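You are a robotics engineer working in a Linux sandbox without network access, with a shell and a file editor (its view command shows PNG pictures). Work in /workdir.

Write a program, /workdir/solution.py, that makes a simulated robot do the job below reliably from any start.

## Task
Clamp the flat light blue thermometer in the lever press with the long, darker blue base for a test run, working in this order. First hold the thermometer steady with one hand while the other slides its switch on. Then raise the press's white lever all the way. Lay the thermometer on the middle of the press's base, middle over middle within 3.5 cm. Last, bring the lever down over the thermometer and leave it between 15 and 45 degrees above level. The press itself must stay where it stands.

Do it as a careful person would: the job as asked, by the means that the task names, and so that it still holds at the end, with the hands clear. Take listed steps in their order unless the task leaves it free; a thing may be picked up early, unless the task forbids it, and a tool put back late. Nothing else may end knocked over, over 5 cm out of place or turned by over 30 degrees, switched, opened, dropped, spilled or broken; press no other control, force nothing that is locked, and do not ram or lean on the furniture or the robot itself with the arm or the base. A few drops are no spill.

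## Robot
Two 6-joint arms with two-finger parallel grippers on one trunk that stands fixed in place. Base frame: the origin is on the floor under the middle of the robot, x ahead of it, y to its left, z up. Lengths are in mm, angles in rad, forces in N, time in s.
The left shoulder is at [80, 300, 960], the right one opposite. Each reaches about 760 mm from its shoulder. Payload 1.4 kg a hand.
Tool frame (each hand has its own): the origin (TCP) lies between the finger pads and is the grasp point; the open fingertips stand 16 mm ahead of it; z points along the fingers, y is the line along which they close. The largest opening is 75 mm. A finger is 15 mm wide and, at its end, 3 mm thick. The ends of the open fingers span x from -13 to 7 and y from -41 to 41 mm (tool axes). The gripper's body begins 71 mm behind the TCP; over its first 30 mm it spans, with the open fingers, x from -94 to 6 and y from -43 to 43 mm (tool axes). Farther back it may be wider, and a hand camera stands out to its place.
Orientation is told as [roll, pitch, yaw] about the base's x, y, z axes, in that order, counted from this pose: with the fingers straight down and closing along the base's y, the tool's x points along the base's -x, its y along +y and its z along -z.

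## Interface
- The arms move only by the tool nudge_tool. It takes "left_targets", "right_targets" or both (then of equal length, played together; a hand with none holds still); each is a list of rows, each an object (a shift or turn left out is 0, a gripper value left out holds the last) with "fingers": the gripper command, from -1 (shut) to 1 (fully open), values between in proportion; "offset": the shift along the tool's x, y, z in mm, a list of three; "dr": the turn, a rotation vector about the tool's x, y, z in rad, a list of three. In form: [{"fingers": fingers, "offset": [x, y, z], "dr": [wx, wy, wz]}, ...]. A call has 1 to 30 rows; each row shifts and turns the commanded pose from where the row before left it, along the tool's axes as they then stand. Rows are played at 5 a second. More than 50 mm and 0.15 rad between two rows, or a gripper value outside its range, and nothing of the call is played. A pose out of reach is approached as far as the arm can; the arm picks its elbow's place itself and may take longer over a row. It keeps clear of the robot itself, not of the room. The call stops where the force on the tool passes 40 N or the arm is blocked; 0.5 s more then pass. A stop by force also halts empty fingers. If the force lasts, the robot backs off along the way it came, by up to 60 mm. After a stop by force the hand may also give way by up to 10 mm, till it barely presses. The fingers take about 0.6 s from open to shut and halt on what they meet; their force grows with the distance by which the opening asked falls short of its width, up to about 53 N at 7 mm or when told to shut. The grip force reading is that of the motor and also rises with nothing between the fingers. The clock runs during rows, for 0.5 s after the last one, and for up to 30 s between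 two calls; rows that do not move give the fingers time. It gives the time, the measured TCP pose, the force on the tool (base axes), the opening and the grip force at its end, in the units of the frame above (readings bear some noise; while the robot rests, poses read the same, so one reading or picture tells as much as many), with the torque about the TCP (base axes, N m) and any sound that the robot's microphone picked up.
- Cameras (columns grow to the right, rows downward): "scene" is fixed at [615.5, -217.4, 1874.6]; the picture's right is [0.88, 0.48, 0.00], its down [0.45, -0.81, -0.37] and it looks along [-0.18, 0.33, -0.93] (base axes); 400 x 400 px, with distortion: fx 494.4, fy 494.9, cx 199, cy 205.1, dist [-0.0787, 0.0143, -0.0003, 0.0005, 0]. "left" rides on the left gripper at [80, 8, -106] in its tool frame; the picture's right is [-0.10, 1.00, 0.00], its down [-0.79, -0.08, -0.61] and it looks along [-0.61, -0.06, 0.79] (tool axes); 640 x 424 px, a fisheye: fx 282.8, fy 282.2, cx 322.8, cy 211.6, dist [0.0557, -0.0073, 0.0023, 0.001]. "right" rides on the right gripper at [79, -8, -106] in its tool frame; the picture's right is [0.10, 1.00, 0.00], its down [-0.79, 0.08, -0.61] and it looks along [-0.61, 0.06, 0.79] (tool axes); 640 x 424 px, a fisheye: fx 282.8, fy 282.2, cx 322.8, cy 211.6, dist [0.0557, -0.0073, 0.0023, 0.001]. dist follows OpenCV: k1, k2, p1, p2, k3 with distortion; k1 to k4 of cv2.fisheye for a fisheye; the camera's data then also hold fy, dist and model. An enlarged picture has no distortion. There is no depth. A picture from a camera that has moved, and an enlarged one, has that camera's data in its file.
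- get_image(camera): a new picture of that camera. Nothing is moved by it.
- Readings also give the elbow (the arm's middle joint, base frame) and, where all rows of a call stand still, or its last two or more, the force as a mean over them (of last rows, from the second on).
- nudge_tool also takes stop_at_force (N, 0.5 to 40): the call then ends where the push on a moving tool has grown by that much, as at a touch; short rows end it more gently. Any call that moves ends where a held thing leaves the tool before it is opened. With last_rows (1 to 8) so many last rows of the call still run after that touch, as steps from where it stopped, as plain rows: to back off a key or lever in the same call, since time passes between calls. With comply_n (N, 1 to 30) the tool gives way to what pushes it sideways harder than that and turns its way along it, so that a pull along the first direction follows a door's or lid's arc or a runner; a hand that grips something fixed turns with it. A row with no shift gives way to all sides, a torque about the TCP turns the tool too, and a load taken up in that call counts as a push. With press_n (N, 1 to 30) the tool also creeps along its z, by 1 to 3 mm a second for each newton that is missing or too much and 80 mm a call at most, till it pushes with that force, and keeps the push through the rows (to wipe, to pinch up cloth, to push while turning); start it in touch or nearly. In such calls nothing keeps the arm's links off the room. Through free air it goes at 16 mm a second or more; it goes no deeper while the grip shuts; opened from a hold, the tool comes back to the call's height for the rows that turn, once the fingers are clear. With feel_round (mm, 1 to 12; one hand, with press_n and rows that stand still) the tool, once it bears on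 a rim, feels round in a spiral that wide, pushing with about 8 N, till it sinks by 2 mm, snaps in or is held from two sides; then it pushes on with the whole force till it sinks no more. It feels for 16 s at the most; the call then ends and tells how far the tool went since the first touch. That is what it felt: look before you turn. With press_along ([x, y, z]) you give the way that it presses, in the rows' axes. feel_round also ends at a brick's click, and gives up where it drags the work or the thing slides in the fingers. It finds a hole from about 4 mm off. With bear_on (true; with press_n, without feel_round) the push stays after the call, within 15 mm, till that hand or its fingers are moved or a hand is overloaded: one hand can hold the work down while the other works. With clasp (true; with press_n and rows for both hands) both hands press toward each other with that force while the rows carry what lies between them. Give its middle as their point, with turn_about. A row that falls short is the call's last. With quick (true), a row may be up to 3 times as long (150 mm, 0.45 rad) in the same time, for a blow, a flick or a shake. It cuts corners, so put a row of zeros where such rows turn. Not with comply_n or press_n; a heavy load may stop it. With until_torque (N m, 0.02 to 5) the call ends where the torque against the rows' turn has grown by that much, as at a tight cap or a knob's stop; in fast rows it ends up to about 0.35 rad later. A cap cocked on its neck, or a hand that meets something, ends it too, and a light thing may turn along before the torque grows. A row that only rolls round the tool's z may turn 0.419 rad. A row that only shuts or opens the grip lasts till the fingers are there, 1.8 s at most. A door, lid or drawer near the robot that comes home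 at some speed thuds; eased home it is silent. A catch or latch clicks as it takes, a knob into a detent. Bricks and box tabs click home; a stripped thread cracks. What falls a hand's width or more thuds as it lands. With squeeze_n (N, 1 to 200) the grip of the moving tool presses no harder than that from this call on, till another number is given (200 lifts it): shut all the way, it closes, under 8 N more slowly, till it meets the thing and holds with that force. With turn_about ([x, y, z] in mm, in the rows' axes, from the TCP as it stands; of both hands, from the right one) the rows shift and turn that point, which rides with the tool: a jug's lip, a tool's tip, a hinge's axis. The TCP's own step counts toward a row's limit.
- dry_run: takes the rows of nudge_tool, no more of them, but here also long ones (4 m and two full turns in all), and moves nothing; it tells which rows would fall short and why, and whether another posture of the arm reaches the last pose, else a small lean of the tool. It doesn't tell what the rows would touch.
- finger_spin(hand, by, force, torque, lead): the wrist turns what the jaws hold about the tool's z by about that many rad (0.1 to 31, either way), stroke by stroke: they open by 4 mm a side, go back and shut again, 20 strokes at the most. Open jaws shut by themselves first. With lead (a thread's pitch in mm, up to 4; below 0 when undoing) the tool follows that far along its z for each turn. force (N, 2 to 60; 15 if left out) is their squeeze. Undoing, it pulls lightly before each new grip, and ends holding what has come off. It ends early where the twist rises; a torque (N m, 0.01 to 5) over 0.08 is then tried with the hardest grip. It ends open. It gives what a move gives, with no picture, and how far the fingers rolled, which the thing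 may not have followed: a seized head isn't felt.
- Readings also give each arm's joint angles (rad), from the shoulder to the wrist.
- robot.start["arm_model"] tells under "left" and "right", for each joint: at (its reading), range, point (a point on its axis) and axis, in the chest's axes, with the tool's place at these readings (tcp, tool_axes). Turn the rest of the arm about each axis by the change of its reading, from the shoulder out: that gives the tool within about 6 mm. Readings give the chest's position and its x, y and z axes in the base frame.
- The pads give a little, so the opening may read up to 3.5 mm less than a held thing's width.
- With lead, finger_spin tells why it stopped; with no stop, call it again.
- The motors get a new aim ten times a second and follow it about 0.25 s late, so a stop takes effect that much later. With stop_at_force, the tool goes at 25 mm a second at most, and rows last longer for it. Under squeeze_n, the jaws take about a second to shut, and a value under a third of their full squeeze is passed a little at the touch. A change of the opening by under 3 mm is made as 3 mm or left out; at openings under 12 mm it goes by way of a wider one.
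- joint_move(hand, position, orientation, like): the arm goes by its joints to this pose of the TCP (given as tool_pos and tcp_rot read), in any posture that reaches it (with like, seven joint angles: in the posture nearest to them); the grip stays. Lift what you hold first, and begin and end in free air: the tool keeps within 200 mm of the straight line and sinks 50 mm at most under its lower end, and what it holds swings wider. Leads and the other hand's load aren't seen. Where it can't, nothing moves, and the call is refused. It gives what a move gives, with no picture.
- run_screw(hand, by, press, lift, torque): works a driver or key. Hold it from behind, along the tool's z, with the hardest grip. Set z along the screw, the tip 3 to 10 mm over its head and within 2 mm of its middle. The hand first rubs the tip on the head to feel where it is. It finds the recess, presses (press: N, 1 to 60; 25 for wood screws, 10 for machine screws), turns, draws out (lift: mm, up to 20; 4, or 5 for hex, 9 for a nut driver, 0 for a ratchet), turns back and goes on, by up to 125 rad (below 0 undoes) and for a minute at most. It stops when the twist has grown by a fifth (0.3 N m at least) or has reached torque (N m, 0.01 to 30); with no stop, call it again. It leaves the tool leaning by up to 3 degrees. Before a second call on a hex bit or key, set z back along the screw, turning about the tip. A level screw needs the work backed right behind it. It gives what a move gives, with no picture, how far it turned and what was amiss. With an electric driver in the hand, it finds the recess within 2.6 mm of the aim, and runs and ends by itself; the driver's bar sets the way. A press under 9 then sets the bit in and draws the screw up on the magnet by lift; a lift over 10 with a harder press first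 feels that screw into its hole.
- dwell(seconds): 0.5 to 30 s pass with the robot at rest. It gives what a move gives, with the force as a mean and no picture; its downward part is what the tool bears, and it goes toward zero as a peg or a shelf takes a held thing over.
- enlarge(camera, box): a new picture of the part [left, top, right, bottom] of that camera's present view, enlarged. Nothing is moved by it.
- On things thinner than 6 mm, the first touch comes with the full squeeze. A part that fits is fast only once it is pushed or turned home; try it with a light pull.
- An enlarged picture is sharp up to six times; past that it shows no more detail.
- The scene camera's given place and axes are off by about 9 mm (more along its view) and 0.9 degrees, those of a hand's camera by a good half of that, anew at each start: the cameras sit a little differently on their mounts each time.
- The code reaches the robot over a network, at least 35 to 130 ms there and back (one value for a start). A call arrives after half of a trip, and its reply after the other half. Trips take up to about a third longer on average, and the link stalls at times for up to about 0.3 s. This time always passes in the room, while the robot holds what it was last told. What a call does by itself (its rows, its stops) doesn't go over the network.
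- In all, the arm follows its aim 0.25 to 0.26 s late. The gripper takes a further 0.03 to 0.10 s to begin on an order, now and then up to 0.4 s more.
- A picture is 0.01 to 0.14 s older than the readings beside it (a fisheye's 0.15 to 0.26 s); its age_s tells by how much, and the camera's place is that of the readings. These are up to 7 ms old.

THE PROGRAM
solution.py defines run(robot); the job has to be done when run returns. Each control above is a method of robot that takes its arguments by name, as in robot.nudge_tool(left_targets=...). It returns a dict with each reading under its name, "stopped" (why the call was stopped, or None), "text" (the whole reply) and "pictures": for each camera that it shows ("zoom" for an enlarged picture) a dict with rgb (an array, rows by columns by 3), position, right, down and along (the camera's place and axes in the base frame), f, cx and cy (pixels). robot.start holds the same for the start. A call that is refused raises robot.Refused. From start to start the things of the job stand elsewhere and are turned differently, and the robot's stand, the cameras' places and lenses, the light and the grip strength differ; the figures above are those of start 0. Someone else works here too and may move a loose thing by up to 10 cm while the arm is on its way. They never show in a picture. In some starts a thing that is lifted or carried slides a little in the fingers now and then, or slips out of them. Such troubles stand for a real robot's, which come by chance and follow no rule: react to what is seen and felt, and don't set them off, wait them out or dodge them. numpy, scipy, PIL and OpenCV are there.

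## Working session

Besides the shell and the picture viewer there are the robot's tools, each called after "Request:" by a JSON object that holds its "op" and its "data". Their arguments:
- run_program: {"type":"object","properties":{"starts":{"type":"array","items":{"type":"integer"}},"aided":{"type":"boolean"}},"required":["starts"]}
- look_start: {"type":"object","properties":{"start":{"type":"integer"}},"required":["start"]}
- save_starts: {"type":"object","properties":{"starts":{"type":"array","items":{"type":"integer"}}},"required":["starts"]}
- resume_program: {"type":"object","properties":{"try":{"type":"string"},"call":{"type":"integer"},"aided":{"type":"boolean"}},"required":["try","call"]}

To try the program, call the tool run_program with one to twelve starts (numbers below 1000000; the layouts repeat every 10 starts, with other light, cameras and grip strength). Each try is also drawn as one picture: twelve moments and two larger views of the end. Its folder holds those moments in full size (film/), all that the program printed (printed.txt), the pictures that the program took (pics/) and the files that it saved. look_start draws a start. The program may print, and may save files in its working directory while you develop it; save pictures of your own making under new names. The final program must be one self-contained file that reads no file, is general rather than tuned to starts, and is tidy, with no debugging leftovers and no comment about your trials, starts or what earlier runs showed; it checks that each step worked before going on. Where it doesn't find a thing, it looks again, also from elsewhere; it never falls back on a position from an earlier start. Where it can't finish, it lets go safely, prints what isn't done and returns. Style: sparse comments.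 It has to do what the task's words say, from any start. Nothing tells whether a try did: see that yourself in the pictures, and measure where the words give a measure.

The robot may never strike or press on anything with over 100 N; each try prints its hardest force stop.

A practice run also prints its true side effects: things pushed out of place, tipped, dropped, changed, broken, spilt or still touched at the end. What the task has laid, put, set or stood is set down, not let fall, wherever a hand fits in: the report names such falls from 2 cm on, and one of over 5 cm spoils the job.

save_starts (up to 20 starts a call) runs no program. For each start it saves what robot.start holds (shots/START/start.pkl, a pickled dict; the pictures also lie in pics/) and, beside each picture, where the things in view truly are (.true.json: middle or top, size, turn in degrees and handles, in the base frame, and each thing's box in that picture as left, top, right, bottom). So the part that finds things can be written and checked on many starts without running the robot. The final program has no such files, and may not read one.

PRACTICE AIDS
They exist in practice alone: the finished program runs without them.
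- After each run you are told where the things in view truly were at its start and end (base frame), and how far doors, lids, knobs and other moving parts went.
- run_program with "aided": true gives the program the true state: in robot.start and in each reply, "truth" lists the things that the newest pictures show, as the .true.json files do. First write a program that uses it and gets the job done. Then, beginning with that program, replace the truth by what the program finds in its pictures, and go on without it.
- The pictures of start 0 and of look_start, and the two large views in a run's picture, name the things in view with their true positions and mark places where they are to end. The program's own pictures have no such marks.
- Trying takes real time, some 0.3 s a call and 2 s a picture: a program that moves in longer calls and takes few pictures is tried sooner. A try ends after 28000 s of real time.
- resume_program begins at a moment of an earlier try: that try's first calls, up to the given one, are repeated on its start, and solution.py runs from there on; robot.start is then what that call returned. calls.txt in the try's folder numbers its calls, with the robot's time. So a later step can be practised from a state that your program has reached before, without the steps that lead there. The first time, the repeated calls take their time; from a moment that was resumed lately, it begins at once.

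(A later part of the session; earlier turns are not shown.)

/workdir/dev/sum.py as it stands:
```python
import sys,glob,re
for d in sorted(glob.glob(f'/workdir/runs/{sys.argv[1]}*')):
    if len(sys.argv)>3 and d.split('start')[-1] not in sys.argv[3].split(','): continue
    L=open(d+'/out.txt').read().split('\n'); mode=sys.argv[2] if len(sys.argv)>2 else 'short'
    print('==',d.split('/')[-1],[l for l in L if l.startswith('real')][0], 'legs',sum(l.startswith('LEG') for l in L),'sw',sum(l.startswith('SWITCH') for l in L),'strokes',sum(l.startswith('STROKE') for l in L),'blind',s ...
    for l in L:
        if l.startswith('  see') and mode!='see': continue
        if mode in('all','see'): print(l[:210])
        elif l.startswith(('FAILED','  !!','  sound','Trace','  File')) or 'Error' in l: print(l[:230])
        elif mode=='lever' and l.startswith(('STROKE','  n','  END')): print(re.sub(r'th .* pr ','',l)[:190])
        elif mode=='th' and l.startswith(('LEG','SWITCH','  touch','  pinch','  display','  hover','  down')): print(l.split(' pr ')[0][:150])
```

Request:
{"op": "run_program", "data": {"starts": [274,240,270,265,286,287,288,289], "aided": true}}

```text
start 274: the program ran to its end; ended at 492 s after 265 calls; force stops 0; side effects: none; picture: runs/035_start274/film.png
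truly, at the start (base frame, mm): bath thermometer middle [505.0, -115.0, 891.0], turned -90.0 degrees; bath thermometer switch middle [470.0, -109.0, 907.0], slid to 0.0 (shut 0.0, open 13.0); pill crusher lever middle [490.0, 35.0, 926.0], turned to -0.0 degrees (shut 0.0, open 80.0); pill crusher middle [488.0, 40.0, 910.0], turned -72.0 degrees; brush cup middle [498.0, -480.0, 928.0], turned 0.0 degrees; press-on nail holder middle [628.0, 330.0, 894.0], turned -90.0 degrees; powder brush middle [470.0, -600.0, 888.0], turned 0.0 degrees; comb middle [633.0, -400.0, 883.0], turned -90.0 degrees; heated hair brush switch middle [648.0, -221.0, 916.0], slid to -0.0 (shut 0.0, open 13.0); powder brush middle [470.0, -635.0, 888.0], turned 0.0 degrees; press-on nail holder middle [683.0, 330.0, 894.0], turned -90.0 degrees; nail lamp start button middle [643.0, 465.0, 968.0], slid to -0.0 (shut 0.0, open 3.0); heat mat middle [648.0, -130.0, 881.0], turned -90.0 degrees; heated hair brush middle [648.0, -130.0, 901.0], turned -90.0 degrees; left vanity bench cupboard door middle [387.0, 430.0, 495.0], turned to 0.0 degrees (shut 0.0, open 94.0); nail lamp middle [673.0, 510.0, 922.0], turned -90.0 degrees
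truly, at the end (base frame, mm): bath thermometer middle [492.0, 63.0, 905.0], turned -74.0 degrees; bath thermometer switch middle [460.0, 47.0, 921.0], slid to 13.0 (shut 0.0, open 13.0); pill crusher lever middle [492.0, 26.0, 966.0], turned to 30.1 degrees (shut 0.0, open 80.0); pill crusher middle [488.0, 40.0, 910.0], turned -73.0 degrees; brush cup middle [498.0, -480.0, 928.0], turned 0.0 degrees; press-on nail holder middle [628.0, 330.0, 894.0], turned -90.0 degrees; powder brush middle [470.0, -600.0, 888.0], turned 0.0 degrees; nail lamp start button middle [643.0, 465.0, 968.0], slid to -0.0 (shut 0.0, open 3.0); heated hair brush switch middle [648.0, -221.0, 916.0], slid to -0.0 (shut 0.0, open 13.0); comb middle [633.0, -400.0, 883.0], turned -90.0 degrees; powder brush middle [470.0, -635.0, 888.0], turned 0.0 degrees; press-on nail holder middle [683.0, 330.0, 894.0], turned -90.0 degrees; heat mat middle [648.0, -130.0, 881.0], turned -90.0 degrees; heated hair brush middle [648.0, -130.0, 901.0], turned -90.0 degrees; nail lamp middle [673.0, 510.0, 922.0], turned -90.0 degrees
truly, parts that move: bath thermometer switch slides from 0 (shut) to 13 (open) mm: 0 at the start, 0 to 13 on the way, 13 at the end; pill crusher lever turns from 0 (shut) to 80 (open) degrees: -0 at the start, -0 to 80 on the way, 30.1 at the end; heated hair brush switch slides from 0 (shut) to 13 (open) mm: -0 at the start, -0 to -0 on the way, -0 at the end; nail lamp start button slides from 0 (shut) to 3 (open) mm: -0 at the start, -0 to -0 on the way, -0 at the end; left vanity bench cupboard door turns from 0 (shut) to 94 (open) degrees: 0 at the start, 0 to 0 on the way, 0 at the end; powder compact lid turns from 0 (shut) to 125 (open) degrees: -0 at the start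, -0 to -0 on the way, -0 at the end; brush washer start button slides from 0 (shut) to 3 (open) mm: -0 at the start, -0 to -0 on the way, -0 at the end; felt bit turns from 0 (shut) to 360 (open) degrees: -0 at the start, -0 to -0 on the way, -0 at the end

start 240: the program ran to its end; ended at 563 s after 335 calls; force stops 0; side effects: none; picture: runs/035_start240/film.png
truly, at the start (base frame, mm): bath thermometer middle [591.0, -47.0, 891.0], turned -90.0 degrees; bath thermometer switch middle [556.0, -41.0, 907.0], slid to 0.0 (shut 0.0, open 13.0); pill crusher lever middle [577.0, 121.0, 926.0], turned to -0.0 degrees (shut 0.0, open 80.0); pill crusher middle [572.0, 123.0, 910.0], turned -22.0 degrees; brush cup middle [548.0, -530.0, 928.0], turned 0.0 degrees; press-on nail holder middle [678.0, 280.0, 894.0], turned -90.0 degrees; heated hair brush switch middle [698.0, -271.0, 916.0], slid to -0.0 (shut 0.0, open 13.0); powder brush middle [520.0, -650.0, 888.0], turned 0.0 degrees; comb middle [683.0, -450.0, 883.0], turned -90.0 degrees; heat mat middle [698.0, -180.0, 881.0], turned -90.0 degrees; nail lamp start button middle [693.0, 415.0, 968.0], slid to -0.0 (shut 0.0, open 3.0); heated hair brush middle [698.0, -180.0, 901.0], turned -90.0 degrees; left vanity bench cupboard door middle [437.0, 380.0, 495.0], turned to 0.0 degrees (shut 0.0, open 94.0); press-on nail holder middle [733.0, 280.0, 894.0], turned -90.0 degrees; powder brush middle [520.0, -685.0, 888.0], turned 0.0 degrees
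truly, at the end (base frame, mm): bath thermometer middle [553.0, 138.0, 905.0], turned -51.0 degrees; bath thermometer switch middle [530.0, 111.0, 921.0], slid to 13.0 (shut 0.0, open 13.0); pill crusher lever middle [582.0, 122.0, 969.0], turned to 32.3 degrees (shut 0.0, open 80.0); pill crusher middle [568.0, 128.0, 910.0], turned -22.0 degrees; brush cup middle [548.0, -530.0, 928.0], turned 0.0 degrees; press-on nail holder middle [678.0, 280.0, 894.0], turned -90.0 degrees; nail lamp start button middle [693.0, 415.0, 968.0], slid to -0.0 (shut 0.0, open 3.0); heated hair brush switch middle [698.0, -271.0, 916.0], slid to -0.0 (shut 0.0, open 13.0); powder brush middle [520.0, -650.0, 888.0], turned 0.0 degrees; comb middle [683.0, -450.0, 883.0], turned -90.0 degrees
truly, parts that move: bath thermometer switch slides from 0 (shut) to 13 (open) mm: 0 at the start, 0 to 13 on the way, 13 at the end; pill crusher lever turns from 0 (shut) to 80 (open) degrees: -0 at the start, -0 to 80 on the way, 32.3 at the end; heated hair brush switch slides from 0 (shut) to 13 (open) mm: -0 at the start, -0 to -0 on the way, -0 at the end; nail lamp start button slides from 0 (shut) to 3 (open) mm: -0 at the start, -0 to -0 on the way, -0 at the end; left vanity bench cupboard door turns from 0 (shut) to 94 (open) degrees: 0 at the start, 0 to 0 on the way, 0 at the end; powder compact lid turns from 0 (shut) to 125 (open) degrees: -0 at the start, -0 to -0 on the way, -0 at the end; make-up mirror switch slides from 0 (shut) to 13 (open) mm: 0 at the start, 0 to 0 on the way, 0 at the end; make-up mirror head turns from 0 (shut) to 30 (open) degrees: 0 at the start, 0 to 0 on the way, 0 at the end

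start 270: the program ran to its end; ended at 702 s after 411 calls; force stops 0; side effects: none; picture: runs/035_start270/film.png
truly, at the start (base frame, mm): bath thermometer middle [591.0, -47.0, 891.0], turned -90.0 degrees; bath thermometer switch middle [556.0, -41.0, 907.0], slid to 0.0 (shut 0.0, open 13.0); pill crusher lever middle [577.0, 121.0, 926.0], turned to -0.0 degrees (shut 0.0, open 80.0); pill crusher middle [572.0, 123.0, 910.0], turned -22.0 degrees; brush cup middle [548.0, -530.0, 928.0], turned 0.0 degrees; press-on nail holder middle [678.0, 280.0, 894.0], turned -90.0 degrees; heated hair brush switch middle [698.0, -271.0, 916.0], slid to -0.0 (shut 0.0, open 13.0); powder brush middle [520.0, -650.0, 888.0], turned 0.0 degrees; comb middle [683.0, -450.0, 883.0], turned -90.0 degrees; heat mat middle [698.0, -180.0, 881.0], turned -90.0 degrees; nail lamp start button middle [693.0, 415.0, 968.0], slid to -0.0 (shut 0.0, open 3.0); heated hair brush middle [698.0, -180.0, 901.0], turned -90.0 degrees; left vanity bench cupboard door middle [437.0, 380.0, 495.0], turned to 0.0 degrees (shut 0.0, open 94.0); press-on nail holder middle [733.0, 280.0, 894.0], turned -90.0 degrees; powder brush middle [520.0, -685.0, 888.0], turned 0.0 degrees
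truly, at the end (base frame, mm): bath thermometer middle [557.0, 144.0, 905.0], turned -162.0 degrees; bath thermometer switch middle [539.0, 175.0, 921.0], slid to 13.0 (shut 0.0, open 13.0); pill crusher lever middle [594.0, 137.0, 969.0], turned to 32.8 degrees (shut 0.0, open 80.0); pill crusher middle [578.0, 140.0, 910.0], turned -11.0 degrees; brush cup middle [548.0, -530.0, 928.0], turned 0.0 degrees; press-on nail holder middle [678.0, 280.0, 894.0], turned -90.0 degrees; nail lamp start button middle [693.0, 415.0, 968.0], slid to -0.0 (shut 0.0, open 3.0); heated hair brush switch middle [698.0, -271.0, 916.0], slid to -0.0 (shut 0.0, open 13.0); powder brush middle [520.0, -650.0, 888.0], turned 0.0 degrees; comb middle [683.0, -450.0, 883.0], turned -90.0 degrees; heated hair brush middle [698.0, -180.0, 901.0], turned -90.0 degrees; heat mat middle [698.0, -180.0, 881.0], turned -90.0 degrees
truly, parts that move: bath thermometer switch slides from 0 (shut) to 13 (open) mm: 0 at the start, 0 to 13 on the way, 13 at the end; pill crusher lever turns from 0 (shut) to 80 (open) degrees: -0 at the start, -0 to 80 on the way, 32.8 at the end; heated hair brush switch slides from 0 (shut) to 13 (open) mm: -0 at the start, -0 to -0 on the way, -0 at the end; nail lamp start button slides from 0 (shut) to 3 (open) mm: -0 at the start, -0 to -0 on the way, -0 at the end; left vanity bench cupboard door turns from 0 (shut) to 94 (open) degrees: 0 at the start, 0 to 0 on the way, 0 at the end; powder compact lid turns from 0 (shut) to 125 (open) degrees: -0 at the start, -0 to -0 on the way, -0 at the end; make-up mirror switch slides from 0 (shut) to 13 (open) mm: 0 at the start, 0 to 0 on the way, 0 at the end; brush washer start button slides from 0 (shut) to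 3 (open) mm: -0 at the start, -0 to -0 on the way, -0 at the end

start 265: the program ran to its end; ended at 780 s after 465 calls; force stops 0; side effects: none; picture: runs/035_start265/film.png
truly, at the start (base frame, mm): bath thermometer middle [545.0, -128.0, 891.0], turned -90.0 degrees; bath thermometer switch middle [510.0, -122.0, 907.0], slid to 0.0 (shut 0.0, open 13.0); pill crusher lever middle [541.0, 144.0, 926.0], turned to -0.0 degrees (shut 0.0, open 80.0); pill crusher middle [542.0, 139.0, 910.0], turned 104.0 degrees; brush cup middle [498.0, -480.0, 928.0], turned 0.0 degrees; press-on nail holder middle [628.0, 330.0, 894.0], turned -90.0 degrees; powder brush middle [470.0, -600.0, 888.0], turned 0.0 degrees; comb middle [633.0, -400.0, 883.0], turned -90.0 degrees; heated hair brush switch middle [648.0, -221.0, 916.0], slid to -0.0 (shut 0.0, open 13.0); powder brush middle [470.0, -635.0, 888.0], turned 0.0 degrees; press-on nail holder middle [683.0, 330.0, 894.0], turned -90.0 degrees; heat mat middle [648.0, -130.0, 881.0], turned -90.0 degrees; nail lamp start button middle [643.0, 465.0, 968.0], slid to -0.0 (shut 0.0, open 3.0); heated hair brush middle [648.0, -130.0, 901.0], turned -90.0 degrees; left vanity bench cupboard door middle [387.0, 430.0, 495.0], turned to 0.0 degrees (shut 0.0, open 94.0); nail lamp middle [673.0, 510.0, 922.0], turned -90.0 degrees
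truly, at the end (base frame, mm): bath thermometer middle [546.0, 128.0, 905.0], turned -67.0 degrees; bath thermometer switch middle [517.0, 108.0, 921.0], slid to 13.0 (shut 0.0, open 13.0); pill crusher lever middle [537.0, 155.0, 966.0], turned to 30.2 degrees (shut 0.0, open 80.0); pill crusher middle [541.0, 141.0, 910.0], turned 105.0 degrees; brush cup middle [498.0, -480.0, 928.0], turned 0.0 degrees; heated hair brush switch middle [648.0, -221.0, 916.0], slid to -0.0 (shut 0.0, open 13.0); powder brush middle [470.0, -600.0, 888.0], turned 0.0 degrees; comb middle [633.0, -400.0, 883.0], turned -90.0 degrees; press-on nail holder middle [628.0, 330.0, 894.0], turned -90.0 degrees; nail lamp start button middle [643.0, 465.0, 968.0], slid to -0.0 (shut 0.0, open 3.0); powder brush middle [470.0, -635.0, 888.0], turned 0.0 degrees; heat mat middle [648.0, -130.0, 881.0], turned -90.0 degrees; heated hair brush middle [648.0, -130.0, 901.0], turned -90.0 degrees; press-on nail holder middle [683.0, 330.0, 894.0], turned -90.0 degrees
truly, parts that move: bath thermometer switch slides from 0 (shut) to 13 (open) mm: 0 at the start, 0 to 13 on the way, 13 at the end; pill crusher lever turns from 0 (shut) to 80 (open) degrees: -0 at the start, -0 to 77.8 on the way, 30.2 at the end; heated hair brush switch slides from 0 (shut) to 13 (open) mm: -0 at the start, -0 to -0 on the way, -0 at the end; nail lamp start button slides from 0 (shut) to 3 (open) mm: -0 at the start, -0 to -0 on the way, -0 at the end; left vanity bench cupboard door turns from 0 (shut) to 94 (open) degrees: 0 at the start, 0 to 0 on the way, 0 at the end; powder compact lid turns from 0 (shut) to 125 (open) degrees: -0 at the start, -0 to -0 on the way, -0 at the end; make-up mirror switch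 slides from 0 (shut) to 13 (open) mm: 0 at the start, 0 to 0 on the way, 0 at the end; brush washer start button slides from 0 (shut) to 3 (open) mm: -0 at the start, -0 to -0 on the way, -0 at the end

start 286: the program ran to its end; ended at 511 s after 309 calls; force stops 0; side effects: none; picture: runs/035_start286/film.png
truly, at the start (base frame, mm): bath thermometer middle [535.0, -257.0, 891.0], turned -90.0 degrees; bath thermometer switch middle [500.0, -251.0, 907.0], slid to 0.0 (shut 0.0, open 13.0); pill crusher lever middle [546.0, 5.0, 926.0], turned to -0.0 degrees (shut 0.0, open 80.0); pill crusher middle [541.0, 2.0, 910.0], turned 29.0 degrees; brush cup middle [548.0, -580.0, 928.0], turned 0.0 degrees; press-on nail holder middle [678.0, 230.0, 894.0], turned -90.0 degrees; heated hair brush switch middle [698.0, -321.0, 916.0], slid to -0.0 (shut 0.0, open 13.0); heat mat middle [698.0, -230.0, 881.0], turned -90.0 degrees; nail lamp start button middle [693.0, 365.0, 968.0], slid to -0.0 (shut 0.0, open 3.0); heated hair brush middle [698.0, -230.0, 901.0], turned -90.0 degrees; left vanity bench cupboard door middle [437.0, 330.0, 495.0], turned to 0.0 degrees (shut 0.0, open 94.0); comb middle [683.0, -500.0, 883.0], turned -90.0 degrees; press-on nail holder middle [733.0, 230.0, 894.0], turned -90.0 degrees; nail lamp middle [723.0, 410.0, 922.0], turned -90.0 degrees; powder brush middle [520.0, -700.0, 888.0], turned 0.0 degrees; right vanity bench cupboard door middle [437.0, -130.0, 495.0], turned to 0.0 degrees (shut 0.0, open 94.0)
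truly, at the end (base frame, mm): bath thermometer middle [522.0, -7.0, 905.0], turned 177.0 degrees; bath thermometer switch middle [517.0, 28.0, 921.0], slid to 13.0 (shut 0.0, open 13.0); pill crusher lever middle [555.0, 9.0, 968.0], turned to 32.0 degrees (shut 0.0, open 80.0); pill crusher middle [541.0, 2.0, 910.0], turned 28.0 degrees; brush cup middle [548.0, -580.0, 928.0], turned 0.0 degrees; nail lamp start button middle [693.0, 365.0, 968.0], slid to -0.0 (shut 0.0, open 3.0); press-on nail holder middle [678.0, 230.0, 894.0], turned -90.0 degrees; heated hair brush switch middle [698.0, -321.0, 916.0], slid to -0.0 (shut 0.0, open 13.0); heated hair brush middle [698.0, -230.0, 901.0], turned -90.0 degrees; heat mat middle [698.0, -230.0, 881.0], turned -90.0 degrees
truly, parts that move: bath thermometer switch slides from 0 (shut) to 13 (open) mm: 0 at the start, 0 to 13 on the way, 13 at the end; pill crusher lever turns from 0 (shut) to 80 (open) degrees: -0 at the start, -0 to 80 on the way, 32 at the end; heated hair brush switch slides from 0 (shut) to 13 (open) mm: -0 at the start, -0 to -0 on the way, -0 at the end; nail lamp start button slides from 0 (shut) to 3 (open) mm: -0 at the start, -0 to -0 on the way, -0 at the end; left vanity bench cupboard door turns from 0 (shut) to 94 (open) degrees: 0 at the start, 0 to 0 on the way, 0 at the end; right vanity bench cupboard door turns from 0 (shut) to 94 (open) degrees: 0 at the start, 0 to 0 on the way, 0 at the end; powder compact lid turns from 0 (shut) to 125 (open) degrees: -0 at the start, -0 to -0 on the way, -0 at the end; make-up mirror switch slides from 0 (shut) to 13 (open) mm: 0 at the start, 0 to 0 on the way, 0 at the end

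start 287: the program ran to its end; ended at 721 s after 374 calls; force stops 0; side effects: none; picture: runs/035_start287/film.png
truly, at the start (base frame, mm): bath thermometer middle [545.0, -65.0, 891.0], turned -90.0 degrees; bath thermometer switch middle [510.0, -59.0, 907.0], slid to 0.0 (shut 0.0, open 13.0); pill crusher lever middle [519.0, 58.0, 926.0], turned to -0.0 degrees (shut 0.0, open 80.0); pill crusher middle [514.0, 56.0, 910.0], turned 22.0 degrees; brush cup middle [548.0, -530.0, 928.0], turned 0.0 degrees; press-on nail holder middle [678.0, 280.0, 894.0], turned -90.0 degrees; heated hair brush switch middle [698.0, -271.0, 916.0], slid to -0.0 (shut 0.0, open 13.0); powder brush middle [520.0, -650.0, 888.0], turned 0.0 degrees; comb middle [683.0, -450.0, 883.0], turned -90.0 degrees; heat mat middle [698.0, -180.0, 881.0], turned -90.0 degrees; nail lamp start button middle [693.0, 415.0, 968.0], slid to -0.0 (shut 0.0, open 3.0); heated hair brush middle [698.0, -180.0, 901.0], turned -90.0 degrees; left vanity bench cupboard door middle [437.0, 380.0, 495.0], turned to 0.0 degrees (shut 0.0, open 94.0); press-on nail holder middle [733.0, 280.0, 894.0], turned -90.0 degrees; powder brush middle [520.0, -685.0, 888.0], turned 0.0 degrees
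truly, at the end (base frame, mm): bath thermometer middle [495.0, 55.0, 905.0], turned 169.0 degrees; bath thermometer switch middle [495.0, 90.0, 921.0], slid to 13.0 (shut 0.0, open 13.0); pill crusher lever middle [527.0, 64.0, 967.0], turned to 31.2 degrees (shut 0.0, open 80.0); pill crusher middle [513.0, 58.0, 910.0], turned 21.0 degrees; brush cup middle [548.0, -530.0, 928.0], turned 0.0 degrees; press-on nail holder middle [678.0, 280.0, 894.0], turned -90.0 degrees; nail lamp start button middle [693.0, 415.0, 968.0], slid to -0.0 (shut 0.0, open 3.0); heated hair brush middle [698.0, -180.0, 901.0], turned -90.0 degrees; heat mat middle [698.0, -180.0, 881.0], turned -90.0 degrees; comb middle [683.0, -450.0, 883.0], turned -90.0 degrees; powder brush middle [520.0, -650.0, 888.0], turned 0.0 degrees; press-on nail holder middle [733.0, 280.0, 894.0], turned -90.0 degrees
truly, parts that move: bath thermometer switch slides from 0 (shut) to 13 (open) mm: 0 at the start, 0 to 13 on the way, 13 at the end; pill crusher lever turns from 0 (shut) to 80 (open) degrees: -0 at the start, -0 to 80 on the way, 31.2 at the end; heated hair brush switch slides from 0 (shut) to 13 (open) mm: -0 at the start, -0 to -0 on the way, -0 at the end; nail lamp start button slides from 0 (shut) to 3 (open) mm: -0 at the start, -0 to -0 on the way, -0 at the end; left vanity bench cupboard door turns from 0 (shut) to 94 (open) degrees: 0 at the start, 0 to 0 on the way, 0 at the end; powder compact lid turns from 0 (shut) to 125 (open) degrees: -0 at the start, -0 to -0 on the way, -0 at the end; make-up mirror switch slides from 0 (shut) to 13 (open) mm: 0 at the start, 0 to 0 on the way, 0 at the end; felt bit turns from 0 (shut) to 360 (open) degrees: -0 at the start, -0 to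 -0 on the way, -0 at the end

start 288: the program ran to its end; ended at 614 s after 373 calls; force stops 0; side effects: none; picture: runs/035_start288/film.png
truly, at the start (base frame, mm): bath thermometer middle [628.0, -113.0, 891.0], turned -90.0 degrees; bath thermometer switch middle [593.0, -107.0, 907.0], slid to 0.0 (shut 0.0, open 13.0); pill crusher lever middle [614.0, 81.0, 926.0], turned to -0.0 degrees (shut 0.0, open 80.0); pill crusher middle [609.0, 78.0, 910.0], turned 35.0 degrees; brush cup middle [598.0, -530.0, 928.0], turned 0.0 degrees; press-on nail holder middle [728.0, 280.0, 894.0], turned -90.0 degrees; heated hair brush switch middle [748.0, -271.0, 916.0], slid to -0.0 (shut 0.0, open 13.0); comb middle [733.0, -450.0, 883.0], turned -90.0 degrees; heat mat middle [748.0, -180.0, 881.0], turned -90.0 degrees; nail lamp start button middle [743.0, 415.0, 968.0], slid to -0.0 (shut 0.0, open 3.0); heated hair brush middle [748.0, -180.0, 901.0], turned -90.0 degrees; powder brush middle [570.0, -650.0, 888.0], turned 0.0 degrees; press-on nail holder middle [783.0, 280.0, 894.0], turned -90.0 degrees; left vanity bench cupboard door middle [487.0, 380.0, 495.0], turned to 0.0 degrees (shut 0.0, open 94.0); powder brush middle [570.0, -685.0, 888.0], turned 0.0 degrees; nail lamp middle [773.0, 460.0, 922.0], turned -90.0 degrees
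truly, at the end (base frame, mm): bath thermometer middle [593.0, 65.0, 905.0], turned -115.0 degrees; bath thermometer switch middle [559.0, 74.0, 921.0], slid to 13.0 (shut 0.0, open 13.0); pill crusher lever middle [625.0, 85.0, 970.0], turned to 33.4 degrees (shut 0.0, open 80.0); pill crusher middle [612.0, 75.0, 910.0], turned 35.0 degrees; brush cup middle [598.0, -530.0, 928.0], turned 0.0 degrees; press-on nail holder middle [728.0, 280.0, 894.0], turned -90.0 degrees; nail lamp start button middle [743.0, 415.0, 968.0], slid to -0.0 (shut 0.0, open 3.0); press-on nail holder middle [783.0, 280.0, 894.0], turned -90.0 degrees; comb middle [733.0, -450.0, 883.0], turned -90.0 degrees; heat mat middle [748.0, -180.0, 881.0], turned -90.0 degrees; heated hair brush middle [748.0, -180.0, 901.0], turned -90.0 degrees; powder brush middle [570.0, -650.0, 888.0], turned 0.0 degrees; nail lamp middle [773.0, 460.0, 922.0], turned -90.0 degrees; powder brush middle [570.0, -685.0, 888.0], turned 0.0 degrees
truly, parts that move: bath thermometer switch slides from 0 (shut) to 13 (open) mm: 0 at the start, 0 to 13 on the way, 13 at the end; pill crusher lever turns from 0 (shut) to 80 (open) degrees: -0 at the start, -0 to 80 on the way, 33.4 at the end; heated hair brush switch slides from 0 (shut) to 13 (open) mm: -0 at the start, -0 to -0 on the way, -0 at the end; nail lamp start button slides from 0 (shut) to 3 (open) mm: -0 at the start, -0 to -0 on the way, -0 at the end; left vanity bench cupboard door turns from 0 (shut) to 94 (open) degrees: 0 at the start, 0 to 0 on the way, 0 at the end; powder compact lid turns from 0 (shut) to 125 (open) degrees: -0 at the start, -0 to -0 on the way, -0 at the end; make-up mirror switch slides from 0 (shut) to 13 (open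) mm: 0 at the start, 0 to 0 on the way, 0 at the end; felt bit turns from 0 (shut) to 360 (open) degrees: -0 at the start, -0 to -0 on the way, -0 at the end

start 289: the program ran to its end; ended at 694 s after 324 calls; force stops 0; side effects: none; picture: runs/035_start289/film.png
truly, at the start (base frame, mm): bath thermometer middle [445.0, -59.0, 891.0], turned -90.0 degrees; bath thermometer switch middle [410.0, -53.0, 907.0], slid to 0.0 (shut 0.0, open 13.0); pill crusher lever middle [483.0, 103.0, 926.0], turned to -0.0 degrees (shut 0.0, open 80.0); pill crusher middle [480.0, 98.0, 910.0], turned 57.0 degrees; press-on nail holder middle [628.0, 230.0, 894.0], turned -90.0 degrees; heated hair brush switch middle [648.0, -321.0, 916.0], slid to -0.0 (shut 0.0, open 13.0); brush cup middle [498.0, -580.0, 928.0], turned 0.0 degrees; heat mat middle [648.0, -230.0, 881.0], turned -90.0 degrees; heated hair brush middle [648.0, -230.0, 901.0], turned -90.0 degrees; nail lamp start button middle [643.0, 365.0, 968.0], slid to -0.0 (shut 0.0, open 3.0); press-on nail holder middle [683.0, 230.0, 894.0], turned -90.0 degrees; comb middle [633.0, -500.0, 883.0], turned -90.0 degrees; nail lamp middle [673.0, 410.0, 922.0], turned -90.0 degrees; left vanity bench cupboard door middle [387.0, 330.0, 495.0], turned to 0.0 degrees (shut 0.0, open 94.0); powder brush middle [470.0, -700.0, 888.0], turned 0.0 degrees; nail polish bottle middle [646.0, 565.0, 905.0], turned -63.0 degrees
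truly, at the end (base frame, mm): bath thermometer middle [471.0, 87.0, 905.0], turned 90.0 degrees; bath thermometer switch middle [506.0, 94.0, 921.0], slid to 13.0 (shut 0.0, open 13.0); pill crusher lever middle [490.0, 118.0, 970.0], turned to 32.9 degrees (shut 0.0, open 80.0); pill crusher middle [482.0, 105.0, 910.0], turned 59.0 degrees; heated hair brush switch middle [648.0, -321.0, 916.0], slid to -0.0 (shut 0.0, open 13.0); heated hair brush middle [648.0, -230.0, 901.0], turned -90.0 degrees; press-on nail holder middle [628.0, 230.0, 894.0], turned -90.0 degrees; heat mat middle [648.0, -230.0, 881.0], turned -90.0 degrees; brush cup middle [498.0, -580.0, 928.0], turned 0.0 degrees; comb middle [633.0, -500.0, 883.0], turned -90.0 degrees; nail lamp middle [673.0, 410.0, 922.0], turned -90.0 degrees; press-on nail holder middle [683.0, 230.0, 894.0], turned -90.0 degrees; nail polish cap middle [646.0, 565.0, 936.0], turned -63.0 degrees; felt bit middle [748.0, -260.0, 893.0], turned to -0.0 degrees (shut 0.0, open 360.0); nail polish bottle middle [646.0, 565.0, 905.0], turned -63.0 degrees; powder brush middle [470.0, -700.0, 888.0], turned 0.0 degrees
truly, parts that move: bath thermometer switch slides from 0 (shut) to 13 (open) mm: 0 at the start, 0 to 13 on the way, 13 at the end; pill crusher lever turns from 0 (shut) to 80 (open) degrees: -0 at the start, -0 to 80 on the way, 32.9 at the end; heated hair brush switch slides from 0 (shut) to 13 (open) mm: -0 at the start, -0 to -0 on the way, -0 at the end; nail lamp start button slides from 0 (shut) to 3 (open) mm: -0 at the start, -0 to -0 on the way, -0 at the end; left vanity bench cupboard door turns from 0 (shut) to 94 (open) degrees: 0 at the start, 0 to 0 on the way, 0 at the end; powder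 compact lid turns from 0 (shut) to 125 (open) degrees: -0 at the start, -0 to -0 on the way, -0 at the end; make-up mirror switch slides from 0 (shut) to 13 (open) mm: 0 at the start, 0 to 0 on the way, 0 at the end; brush washer start button slides from 0 (shut) to 3 (open) mm: -0 at the start, -0 to -0 on the way, -0 at the end
```

```bash
cd /workdir && cp -r src /tmp/src_035; python dev/st.py 035; python dev/sum.py 035 | cut -c1-200; grep -h "brink\|hover" runs/035*/out.txt | cut -c1-110
```

```text
035/240 0>30r l19 h20 a6.6 s7 W20- sl25 at -71,-7 eff 16/17/22 to 29 tilt 0 d -2,0,0 [ .9 -.4 -.4]  
035/240 31>41r l18 h18 a5.6 s20 W18- sl40 at -55,6 eff 17/17/24 to 40 tilt 0 d -4,2,1 [ .7 -.7 -. ]  
035/240 42>80l l17 h20 a3.0 s14 W26+ sl0 at -77,1 eff 14/15/15 to 80 tilt 0 d 3,1,1 [-.3 1. -. ] !! 
035/240 80>32l l14 h14 a2.4 s14 W32- sl22 at -52,24 eff 14/16/13 to 33 tilt 0 d -2,-1,-1 [-.3 1. -. ]  
035/265 0>10l l12 h14 a3.7 s19 W18- sl25 at -23,12 eff 0/16/16 to -1 tilt 0 d -0,-1,0 [ .5 -.6 -.6]  er did not give 
035/265 0>20r l15 h16 a4.4 s2 W21- sl25 at -19,15 eff 16/17/18 to 19 tilt 1 d -0,2,0 [-.5 -.2 -.8]  
035/265 22>41r l15 h14 a4.1 s20 W21- sl25 at -20,13 eff 15/17/19 to 41 tilt 1 d -1,1,-1 [-.3 -.2 -.9]  
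035/265 43>80r l26 h14 a2.8 s14 W17+ sl0 at -64,12 eff 12/17/13 to 80 tilt 0 d 13,-3,0 [ . -.5 -.9]  e grip gave way 
035/265 76>80r l28 h14 a2.0 s27 W17+ sl40 at -63,16 eff 0/13/14 to 82 tilt 0 d 10,-0,3 [ .3 -.2 -.9]  e grip gave way 
035/265 78>50r l21 h20 a1.7 s9 W20+ sl33 at -56,18 eff 13/14/22 to 51 tilt 0 d 1,-0,0 [ . -.3 -1. ]  
035/265 49>32r l23 h26 a2.3 s20 W19- sl22 at -56,15 eff 12/15/24 to 33 tilt 0 d -1,0,0 [-.5 . -.9]  
035/270 0>10r l23 h18 a3.4 s17 W21- sl0 at -51,-15 eff 20/20/24 to 13 tilt 0 d 3,-1,-2 [ .7 -.2 -.7]  
035/270 14>42r l20 h18 a8.2 s11 W18- sl40 at -53,2 eff 15/16/23 to 42 tilt 4 d 1,10,13 [ .7 -.7 .2]  
035/270 43>61l l18 h22 a3.4 s20 W27+ sl0 at -78,1 eff 10/10/20 to 61 tilt 0 d 1,1,0 [-.3 1. -. ]  
035/270 61>80l l18 h20 a3.3 s36 W27+ sl0 at -76,9 eff 16/17/17 to 80 tilt 0 d 3,2,0 [. .5 .9]  
035/270 80>70r l17 h18 a1.6 s27 W19+ sl33 at -53,-22 eff 10/10/18 to 71 tilt 0 d -0,1,0 [ . -.5 .9]  
035/270 71>51r l15 h14 a1.7 s14 W19+ sl22 at -54,-20 eff 16/17/15 to 51 tilt 0 d -0,1,1 [ .5 -.2 .8]  
035/270 52>32r l27 h30 a3.2 s23 W19+ sl22 at -54,-21 eff 14/14/26 to 33 tilt 0 d 0,0,0 [ .7 -.7 -. ]  
035/274 0>10r l27 h18 a2.5 s3 W18- sl25 at -56,-7 eff 13/14/29 to 9 tilt 0 d 0,0,0 [ .7 -.2 -.7]  
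035/274 9>29r l24 h16 a2.9 s18 W18- sl25 at -39,-8 eff 10/11/28 to 28 tilt 0 d -1,0,0 [ 1.  . -.3]  
035/274 29>80l l18 h22 a2.5 s13 W28+ sl0 at -77,-10 eff 7/10/8 to 81 tilt 0 d 1,-1,0 [-.3 .5 -.8]  
035/274 80>32l l15 h16 a1.7 s24 W32- sl33 at -59,9 eff 8/9/16 to 32 tilt 0 d 0,1,0 [ .  .5 -.9]  
035/286 0>40r l25 h20 a5.5 s8 W29- sl25 at -41,-6 eff 12/13/25 to 39 tilt 0 d 0,0,-1 [-.3 -.8 -.5]  
035/286 39>80r l17 h16 a2.1 s22 W23+ sl0 at -39,-17 eff 12/12/12 to 82 tilt 0 d 0,0,0 [-.3 -1. -. ] !! 
035/286 80>61l l21 h20 a2.0 s12 W21+ sl10 at 38,6 eff 9/10/23 to 62 tilt 0 d 0,0,0 [.3 .3 .9]  
035/286 62>32r l15 h24 a1.4 s18 W21- sl33 at -72,6 eff 12/12/15 to 32 tilt 0 d 0,0,0 [-.3 -1. -. ]  
035/287 0>10r l22 h22 a2.0 s24 W29- sl25 at -24,-6 eff 16/17/26 to 10 tilt 0 d 0,0,0 [ .5 -.2 -.8]  
035/287 11>50l l26 h20 a4.8 s20 W27+ sl0 at -52,15 eff 11/12/29 to 50 tilt 0 d 0,0,0 [ .5 .9 -. ]  
035/287 50>80r l20 h18 a2.8 s24 W24+ sl0 at -74,1 eff 9/10/10 to 81 tilt 0 d 0,0,0 [ . -1. -.]  
035/287 80>61r l21 h20 a2.5 s33 W22+ sl10 at 33,0 eff 11/11/23 to 61 tilt 0 d 0,0,0 [ . -1. -.]  
035/287 62>32r l15 h20 a1.7 s33 W18- sl33 at -70,-6 eff 11/11/16 to 33 tilt 0 d 0,0,0 [ . -1. -.]  
035/288 0>30r l20 h18 a5.4 s0 W22- sl25 at -38,-6 eff 16/19/20 to 30 tilt 1 d -1,-1,0 [ .3 -.7 -.7]  
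035/288 30>40r l28 h18 a5.0 s0 W18+ sl0 at -74,0 eff 15/15/28 to 38 tilt 0 d 1,-1,-1 [ . -.9 -.5]  
035/288 38>80r l17 h14 a2.2 s15 W19+ sl0 at -73,12 eff 13/15/14 to 81 tilt 0 d 4,-4,1 [-.3 -1. -. ]  
035/288 80>61l l25 h20 a2.8 s14 W21+ sl10 at 40,4 eff 10/11/27 to 62 tilt 0 d -4,-1,-1 [. .3 1. ]  
035/288 62>32r l16 h16 a1.6 s43 W24- sl22 at -56,-24 eff 13/14/16 to 32 tilt 0 d -1,1,1 [-.3 -1. -. ]  
035/289 0>20r l29 h20 a1.2 s3 W30- sl0 FAILED the right hand was held up on its way 
035/289 0>20r l29 h20 a1.6 s3 W30- sl0 FAILED the right hand was held up on its way 
035/289 0>20r l29 h24 a1.2 s1 W29- sl25 FAILED it found no way there; nothing moved 
035/289 0>10l l25 h22 a3.9 s11 W23- sl25 at -56,5 eff 22/22/27 to 14 tilt 0 d 3,2,2 [ .7 .2 -.7]  
035/289 14>33r l27 h26 a2.6 s4 W28- sl25 at -69,2 eff 14/16/26 to 33 tilt 0 d 1,-1,0 [-.3 -.5 -.8]  
035/289 32>51r l28 h22 a2.8 s20 W25+ sl0 at -75,-7 eff 15/17/29 to 50 tilt 0 d 0,0,0 [ .3 -.5 -.8]  
035/289 50>80r l26 h20 a2.7 s29 W25+ sl0 at -77,1 eff 13/15/14 to 81 tilt 0 d 1,1,0 [ .7 -.7 -. ]  
035/289 80>32r l19 h22 a3.3 s14 W28+ sl33 at -58,-9 eff 13/14/19 to 33 tilt 0 d 1,1,0 [ .3 -.7 -.7]  
== 035_start240 real 1331.33 cpu 144.79 legs 4 sw 1 strokes 4 blind 9 
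  !! 31 ['stopped in row 7 (right hand): the held thing left the tool; the commanded pose is now the measured one']
FAILED the thermometer slipped out of the fingers |T th 583 -53 891 y-94 t0 sw0.0 pr 572 123 910 y-22 t0 L-0.0
  !! 240 ['stopped in row 6 (right hand): the held thing left the tool; the commanded pose is now the measured one']
FAILED the thermometer slipped out of the fingers |T th 465 -119 891 y-159 t0 sw13.0 pr 570 128 910 y-21 t0 L79.9
== 035_start265 real 1892.47 cpu 198.4 legs 3 sw 1 strokes 7 blind 16 
FAILED the lever did not give |T th 499 -225 891 y-170 t0 sw13.0 pr 543 139 910 y104 t0 L0.4
FAILED the press or the grip gave way |T th 499 -225 891 y-170 t0 sw13.0 pr 540 150 910 y103 t0 L75.8
FAILED the press or the grip gave way |T th 499 -225 891 y-170 t0 sw13.0 pr 541 154 910 y106 t0 L77.7
== 035_start270 real 1679.86 cpu 190.44 legs 3 sw 1 strokes 7 blind 13 
== 035_start274 real 1254.76 cpu 179.42 legs 2 sw 1 strokes 4 blind 4 
== 035_start286 real 1284.49 cpu 166.79 legs 3 sw 1 strokes 4 blind 2 
  !! 180 ['stopped in row 3 (right hand): the held thing left the tool; the commanded pose is now the measured one']
FAILED the thermometer slipped out of the fingers |T th 449 -162 891 y-171 t0 sw13.0 pr 541 2 910 y28 t0 L79.9
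== 035_start287 real 1772.54 cpu 275.94 legs 4 sw 3 strokes 5 blind 10 
FAILED the thermometer no longer lies as planned |T th 471 -191 891 y-171 t0 sw0.0 pr 514 56 910 y22 t0 L-0.0
FAILED the thermometer no longer lies as planned |T th 474 -192 891 y150 t0 sw0.0 pr 514 56 910 y22 t0 L-0.0
== 035_start288 real 1552.95 cpu 172.03 legs 4 sw 1 strokes 5 blind 12 
FAILED the thermometer no longer lies as planned |T th 628 -113 891 y-90 t0 sw0.0 pr 609 78 910 y35 t0 L-0.0
== 035_start289 real 1909.14 cpu 416.67 legs 2 sw 1 strokes 8 blind 7 
  !! 64 ['right hand out of reach, approached as far as the arm can: row 21 (row 21: the arm would meet the other arm; short by 14.0 mm and 0.017 rad)']
  !! 65 ['right hand out of reach, approached as far as the arm can: row 1 (row 1: the arm would meet the other arm; short by 17.0 mm and 0.017 rad)']
  !! 66 ['right hand out of reach, approached as far as the arm can: row 1 (row 1: the arm would meet the other arm; short by 20.0 mm and 0.017 rad)']
  !! 68 ['right hand out of reach, approached as far as the arm can: row 1 (row 1: the arm would meet the other arm; short by 13.0 mm and 0.0 rad)']
FAILED the right hand was held up on its way |T th 433 -193 891 y-170 t0 sw13.0 pr 480 100 910 y56 t0 L-0.0
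  !! 73 ['right hand out of reach, approached as far as the arm can: row 18 (row 18: the arm would meet the other arm; short by 21.0 mm and 0.052 rad)']
  !! 74 ['right hand out of reach, approached as far as the arm can: row 1 (row 1: the arm would meet the other arm; short by 19.0 mm and 0.017 rad)']
  !! 77 ['right hand out of reach, approached as far as the arm can: row 2 (row 2: the arm would meet the other arm; short by 8.0 mm and 0.0 rad)']
FAILED the right hand was held up on its way |T th 433 -193 891 y-170 t0 sw13.0 pr 480 101 910 y56 t0 L-0.0
  !! 83 ['right hand out of reach, approached as far as the arm can: row 2 (row 2: the arm would meet the other arm; short by 16.0 mm and 0.035 rad)']
FAILED it found no way there; nothing moved |T th 433 -193 891 y-170 t0 sw13.0 pr 478 110 910 y53 t0 L-0.0
  hover 45.8 (-10,-3,23 p-30 r9-) |T th 478 -128 924 y-169 t2 sw0.0 pr 572 123 910 y-22 t0 L-0.0
  brink 15 1.73 (-38,0,18 p-30 r0-) |T th 508 26 930 y-96 t6 sw13.0 pr 570 128 910 y-21 t0 L79.9
  hover 43.5 (-38,0,18 p-30 r0-) |T th 550 136 921 y-50 t10 sw13.0 pr 570 128 910 y-21 t0 L79.9
  hover 43.7 (-35,-0,18 p-15 r-1-) |T th 497 -224 920 y-169 t0 sw0.0 pr 542 139 910 y104 t0 L-0.0
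  hover 43.7 (-0,2,19 p-15 r-0+) |T th 516 -62 914 y-129 t1 sw13.0 pr 541 154 910 y106 t0 L77.7
  brink 5 6.21 (-38,-0,20 p-30 r-0-) |T th 515 -24 926 y-117 t0 sw13.0 pr 541 154 910 y106 t0 L77.7
  hover 43.7 (-34,-0,19 p-29 r-1-) |T th 543 139 927 y-63 t1 sw13.0 pr 541 154 910 y106 t0 L77.7
  hover 46.1 (-37,-3,23 p-30 r9-) |T th 526 -193 912 y-171 t1 sw0.0 pr 572 123 910 y-22 t0 L-0.0
  hover 46.2 (2,-3,23 p0 r10+) |T th 501 -65 909 y-150 t1 sw13.0 pr 583 130 910 y-10 t0 L79.9
  brink 10 3.45 (-36,1,18 p-29 r-1-) |T th 516 13 930 y-150 t1 sw13.0 pr 583 130 910 y-10 t0 L79.9
  hover 43.9 (-35,1,18 p-29 r-1-) |T th 566 140 925 y-157 t1 sw13.0 pr 583 130 910 y-10 t0 L79.9
  hover 43.7 (-8,-1,19 p-15 r-0-) |T th 455 -235 918 y-171 t1 sw0.0 pr 488 40 910 y-72 t0 L-0.0
  brink 11 2.47 (-42,-1,18 p-29 r2-) |T th 426 -122 926 y-104 t7 sw13.0 pr 487 40 910 y-73 t0 L79.9
  hover 43.7 (-37,1,16 p-29 r4-) |T th 480 53 921 y-83 t10 sw13.0 pr 487 40 910 y-73 t0 L79.9
  hover 43.6 (-4,0,23 p-15 r-0-) |T th 446 -167 913 y-171 t2 sw0.0 pr 541 2 910 y29 t0 L-0.0
  brink 1 2.33 (16,1,21 p30 r-0-) |T th 449 -162 930 y-171 t0 sw13.0 pr 541 2 910 y28 t0 L79.9
  hover 43.7 (16,1,21 p30 r-0-) |T th 519 -9 928 y178 t1 sw13.0 pr 541 2 910 y28 t0 L79.9
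  hover 43.5 (-9,0,18 p-30 r0-) |T th 470 -191 918 y-170 t1 sw0.0 pr 514 56 910 y22 t0 L-0.0
  hover 43.9 (1,0,17 p-0 r-0+) |T th 473 -194 918 y150 t1 sw-0.0 pr 514 56 910 y22 t0 L-0.0
  hover 43.9 (22,2,19 p15 r-1+) |T th 448 -189 914 y171 t1 sw0.0 pr 514 56 910 y22 t0 L-0.0
  brink 10 2.96 (15,-3,15 p30 r-0+) |T th 469 -99 931 y170 t1 sw13.0 pr 514 57 910 y21 t0 L80.0
  hover 43.5 (21,-0,17 p30 r1+) |T th 491 44 929 y171 t1 sw13.0 pr 514 57 910 y21 t0 L80.0
  hover 45.9 (-36,-3,23 p-30 r9-) |T th 522 -224 914 y-171 t1 sw0.0 pr 609 78 910 y35 t0 L-0.0
  hover 45.9 (-7,-2,23 p-15 r9-) |T th 547 -74 908 y-111 t0 sw13.0 pr 616 78 910 y35 t0 L80.0
  brink 2 4.76 (-9,0,16 p-45 r0-) |T th 546 -67 923 y-111 t1 sw13.0 pr 616 78 910 y35 t0 L80.0
  hover 43.7 (-9,0,16 p-45 r0-) |T th 596 68 928 y-115 t1 sw13.0 pr 616 78 910 y35 t0 L80.0
  hover 43.7 (-5,0,18 p-15 r-0-) |T th 428 -193 916 y-169 t0 sw-0.0 pr 480 98 910 y57 t0 L-0.0
  brink 10 6.15 (44,5,19 p30 r-3+) |T th 441 -93 920 y154 t2 sw13.0 pr 482 105 910 y59 t0 L80.0
  hover 43.5 (40,0,18 p30 r-0+) |T th 468 82 920 y91 t3 sw13.0 pr 482 105 910 y59 t0 L80.0
```

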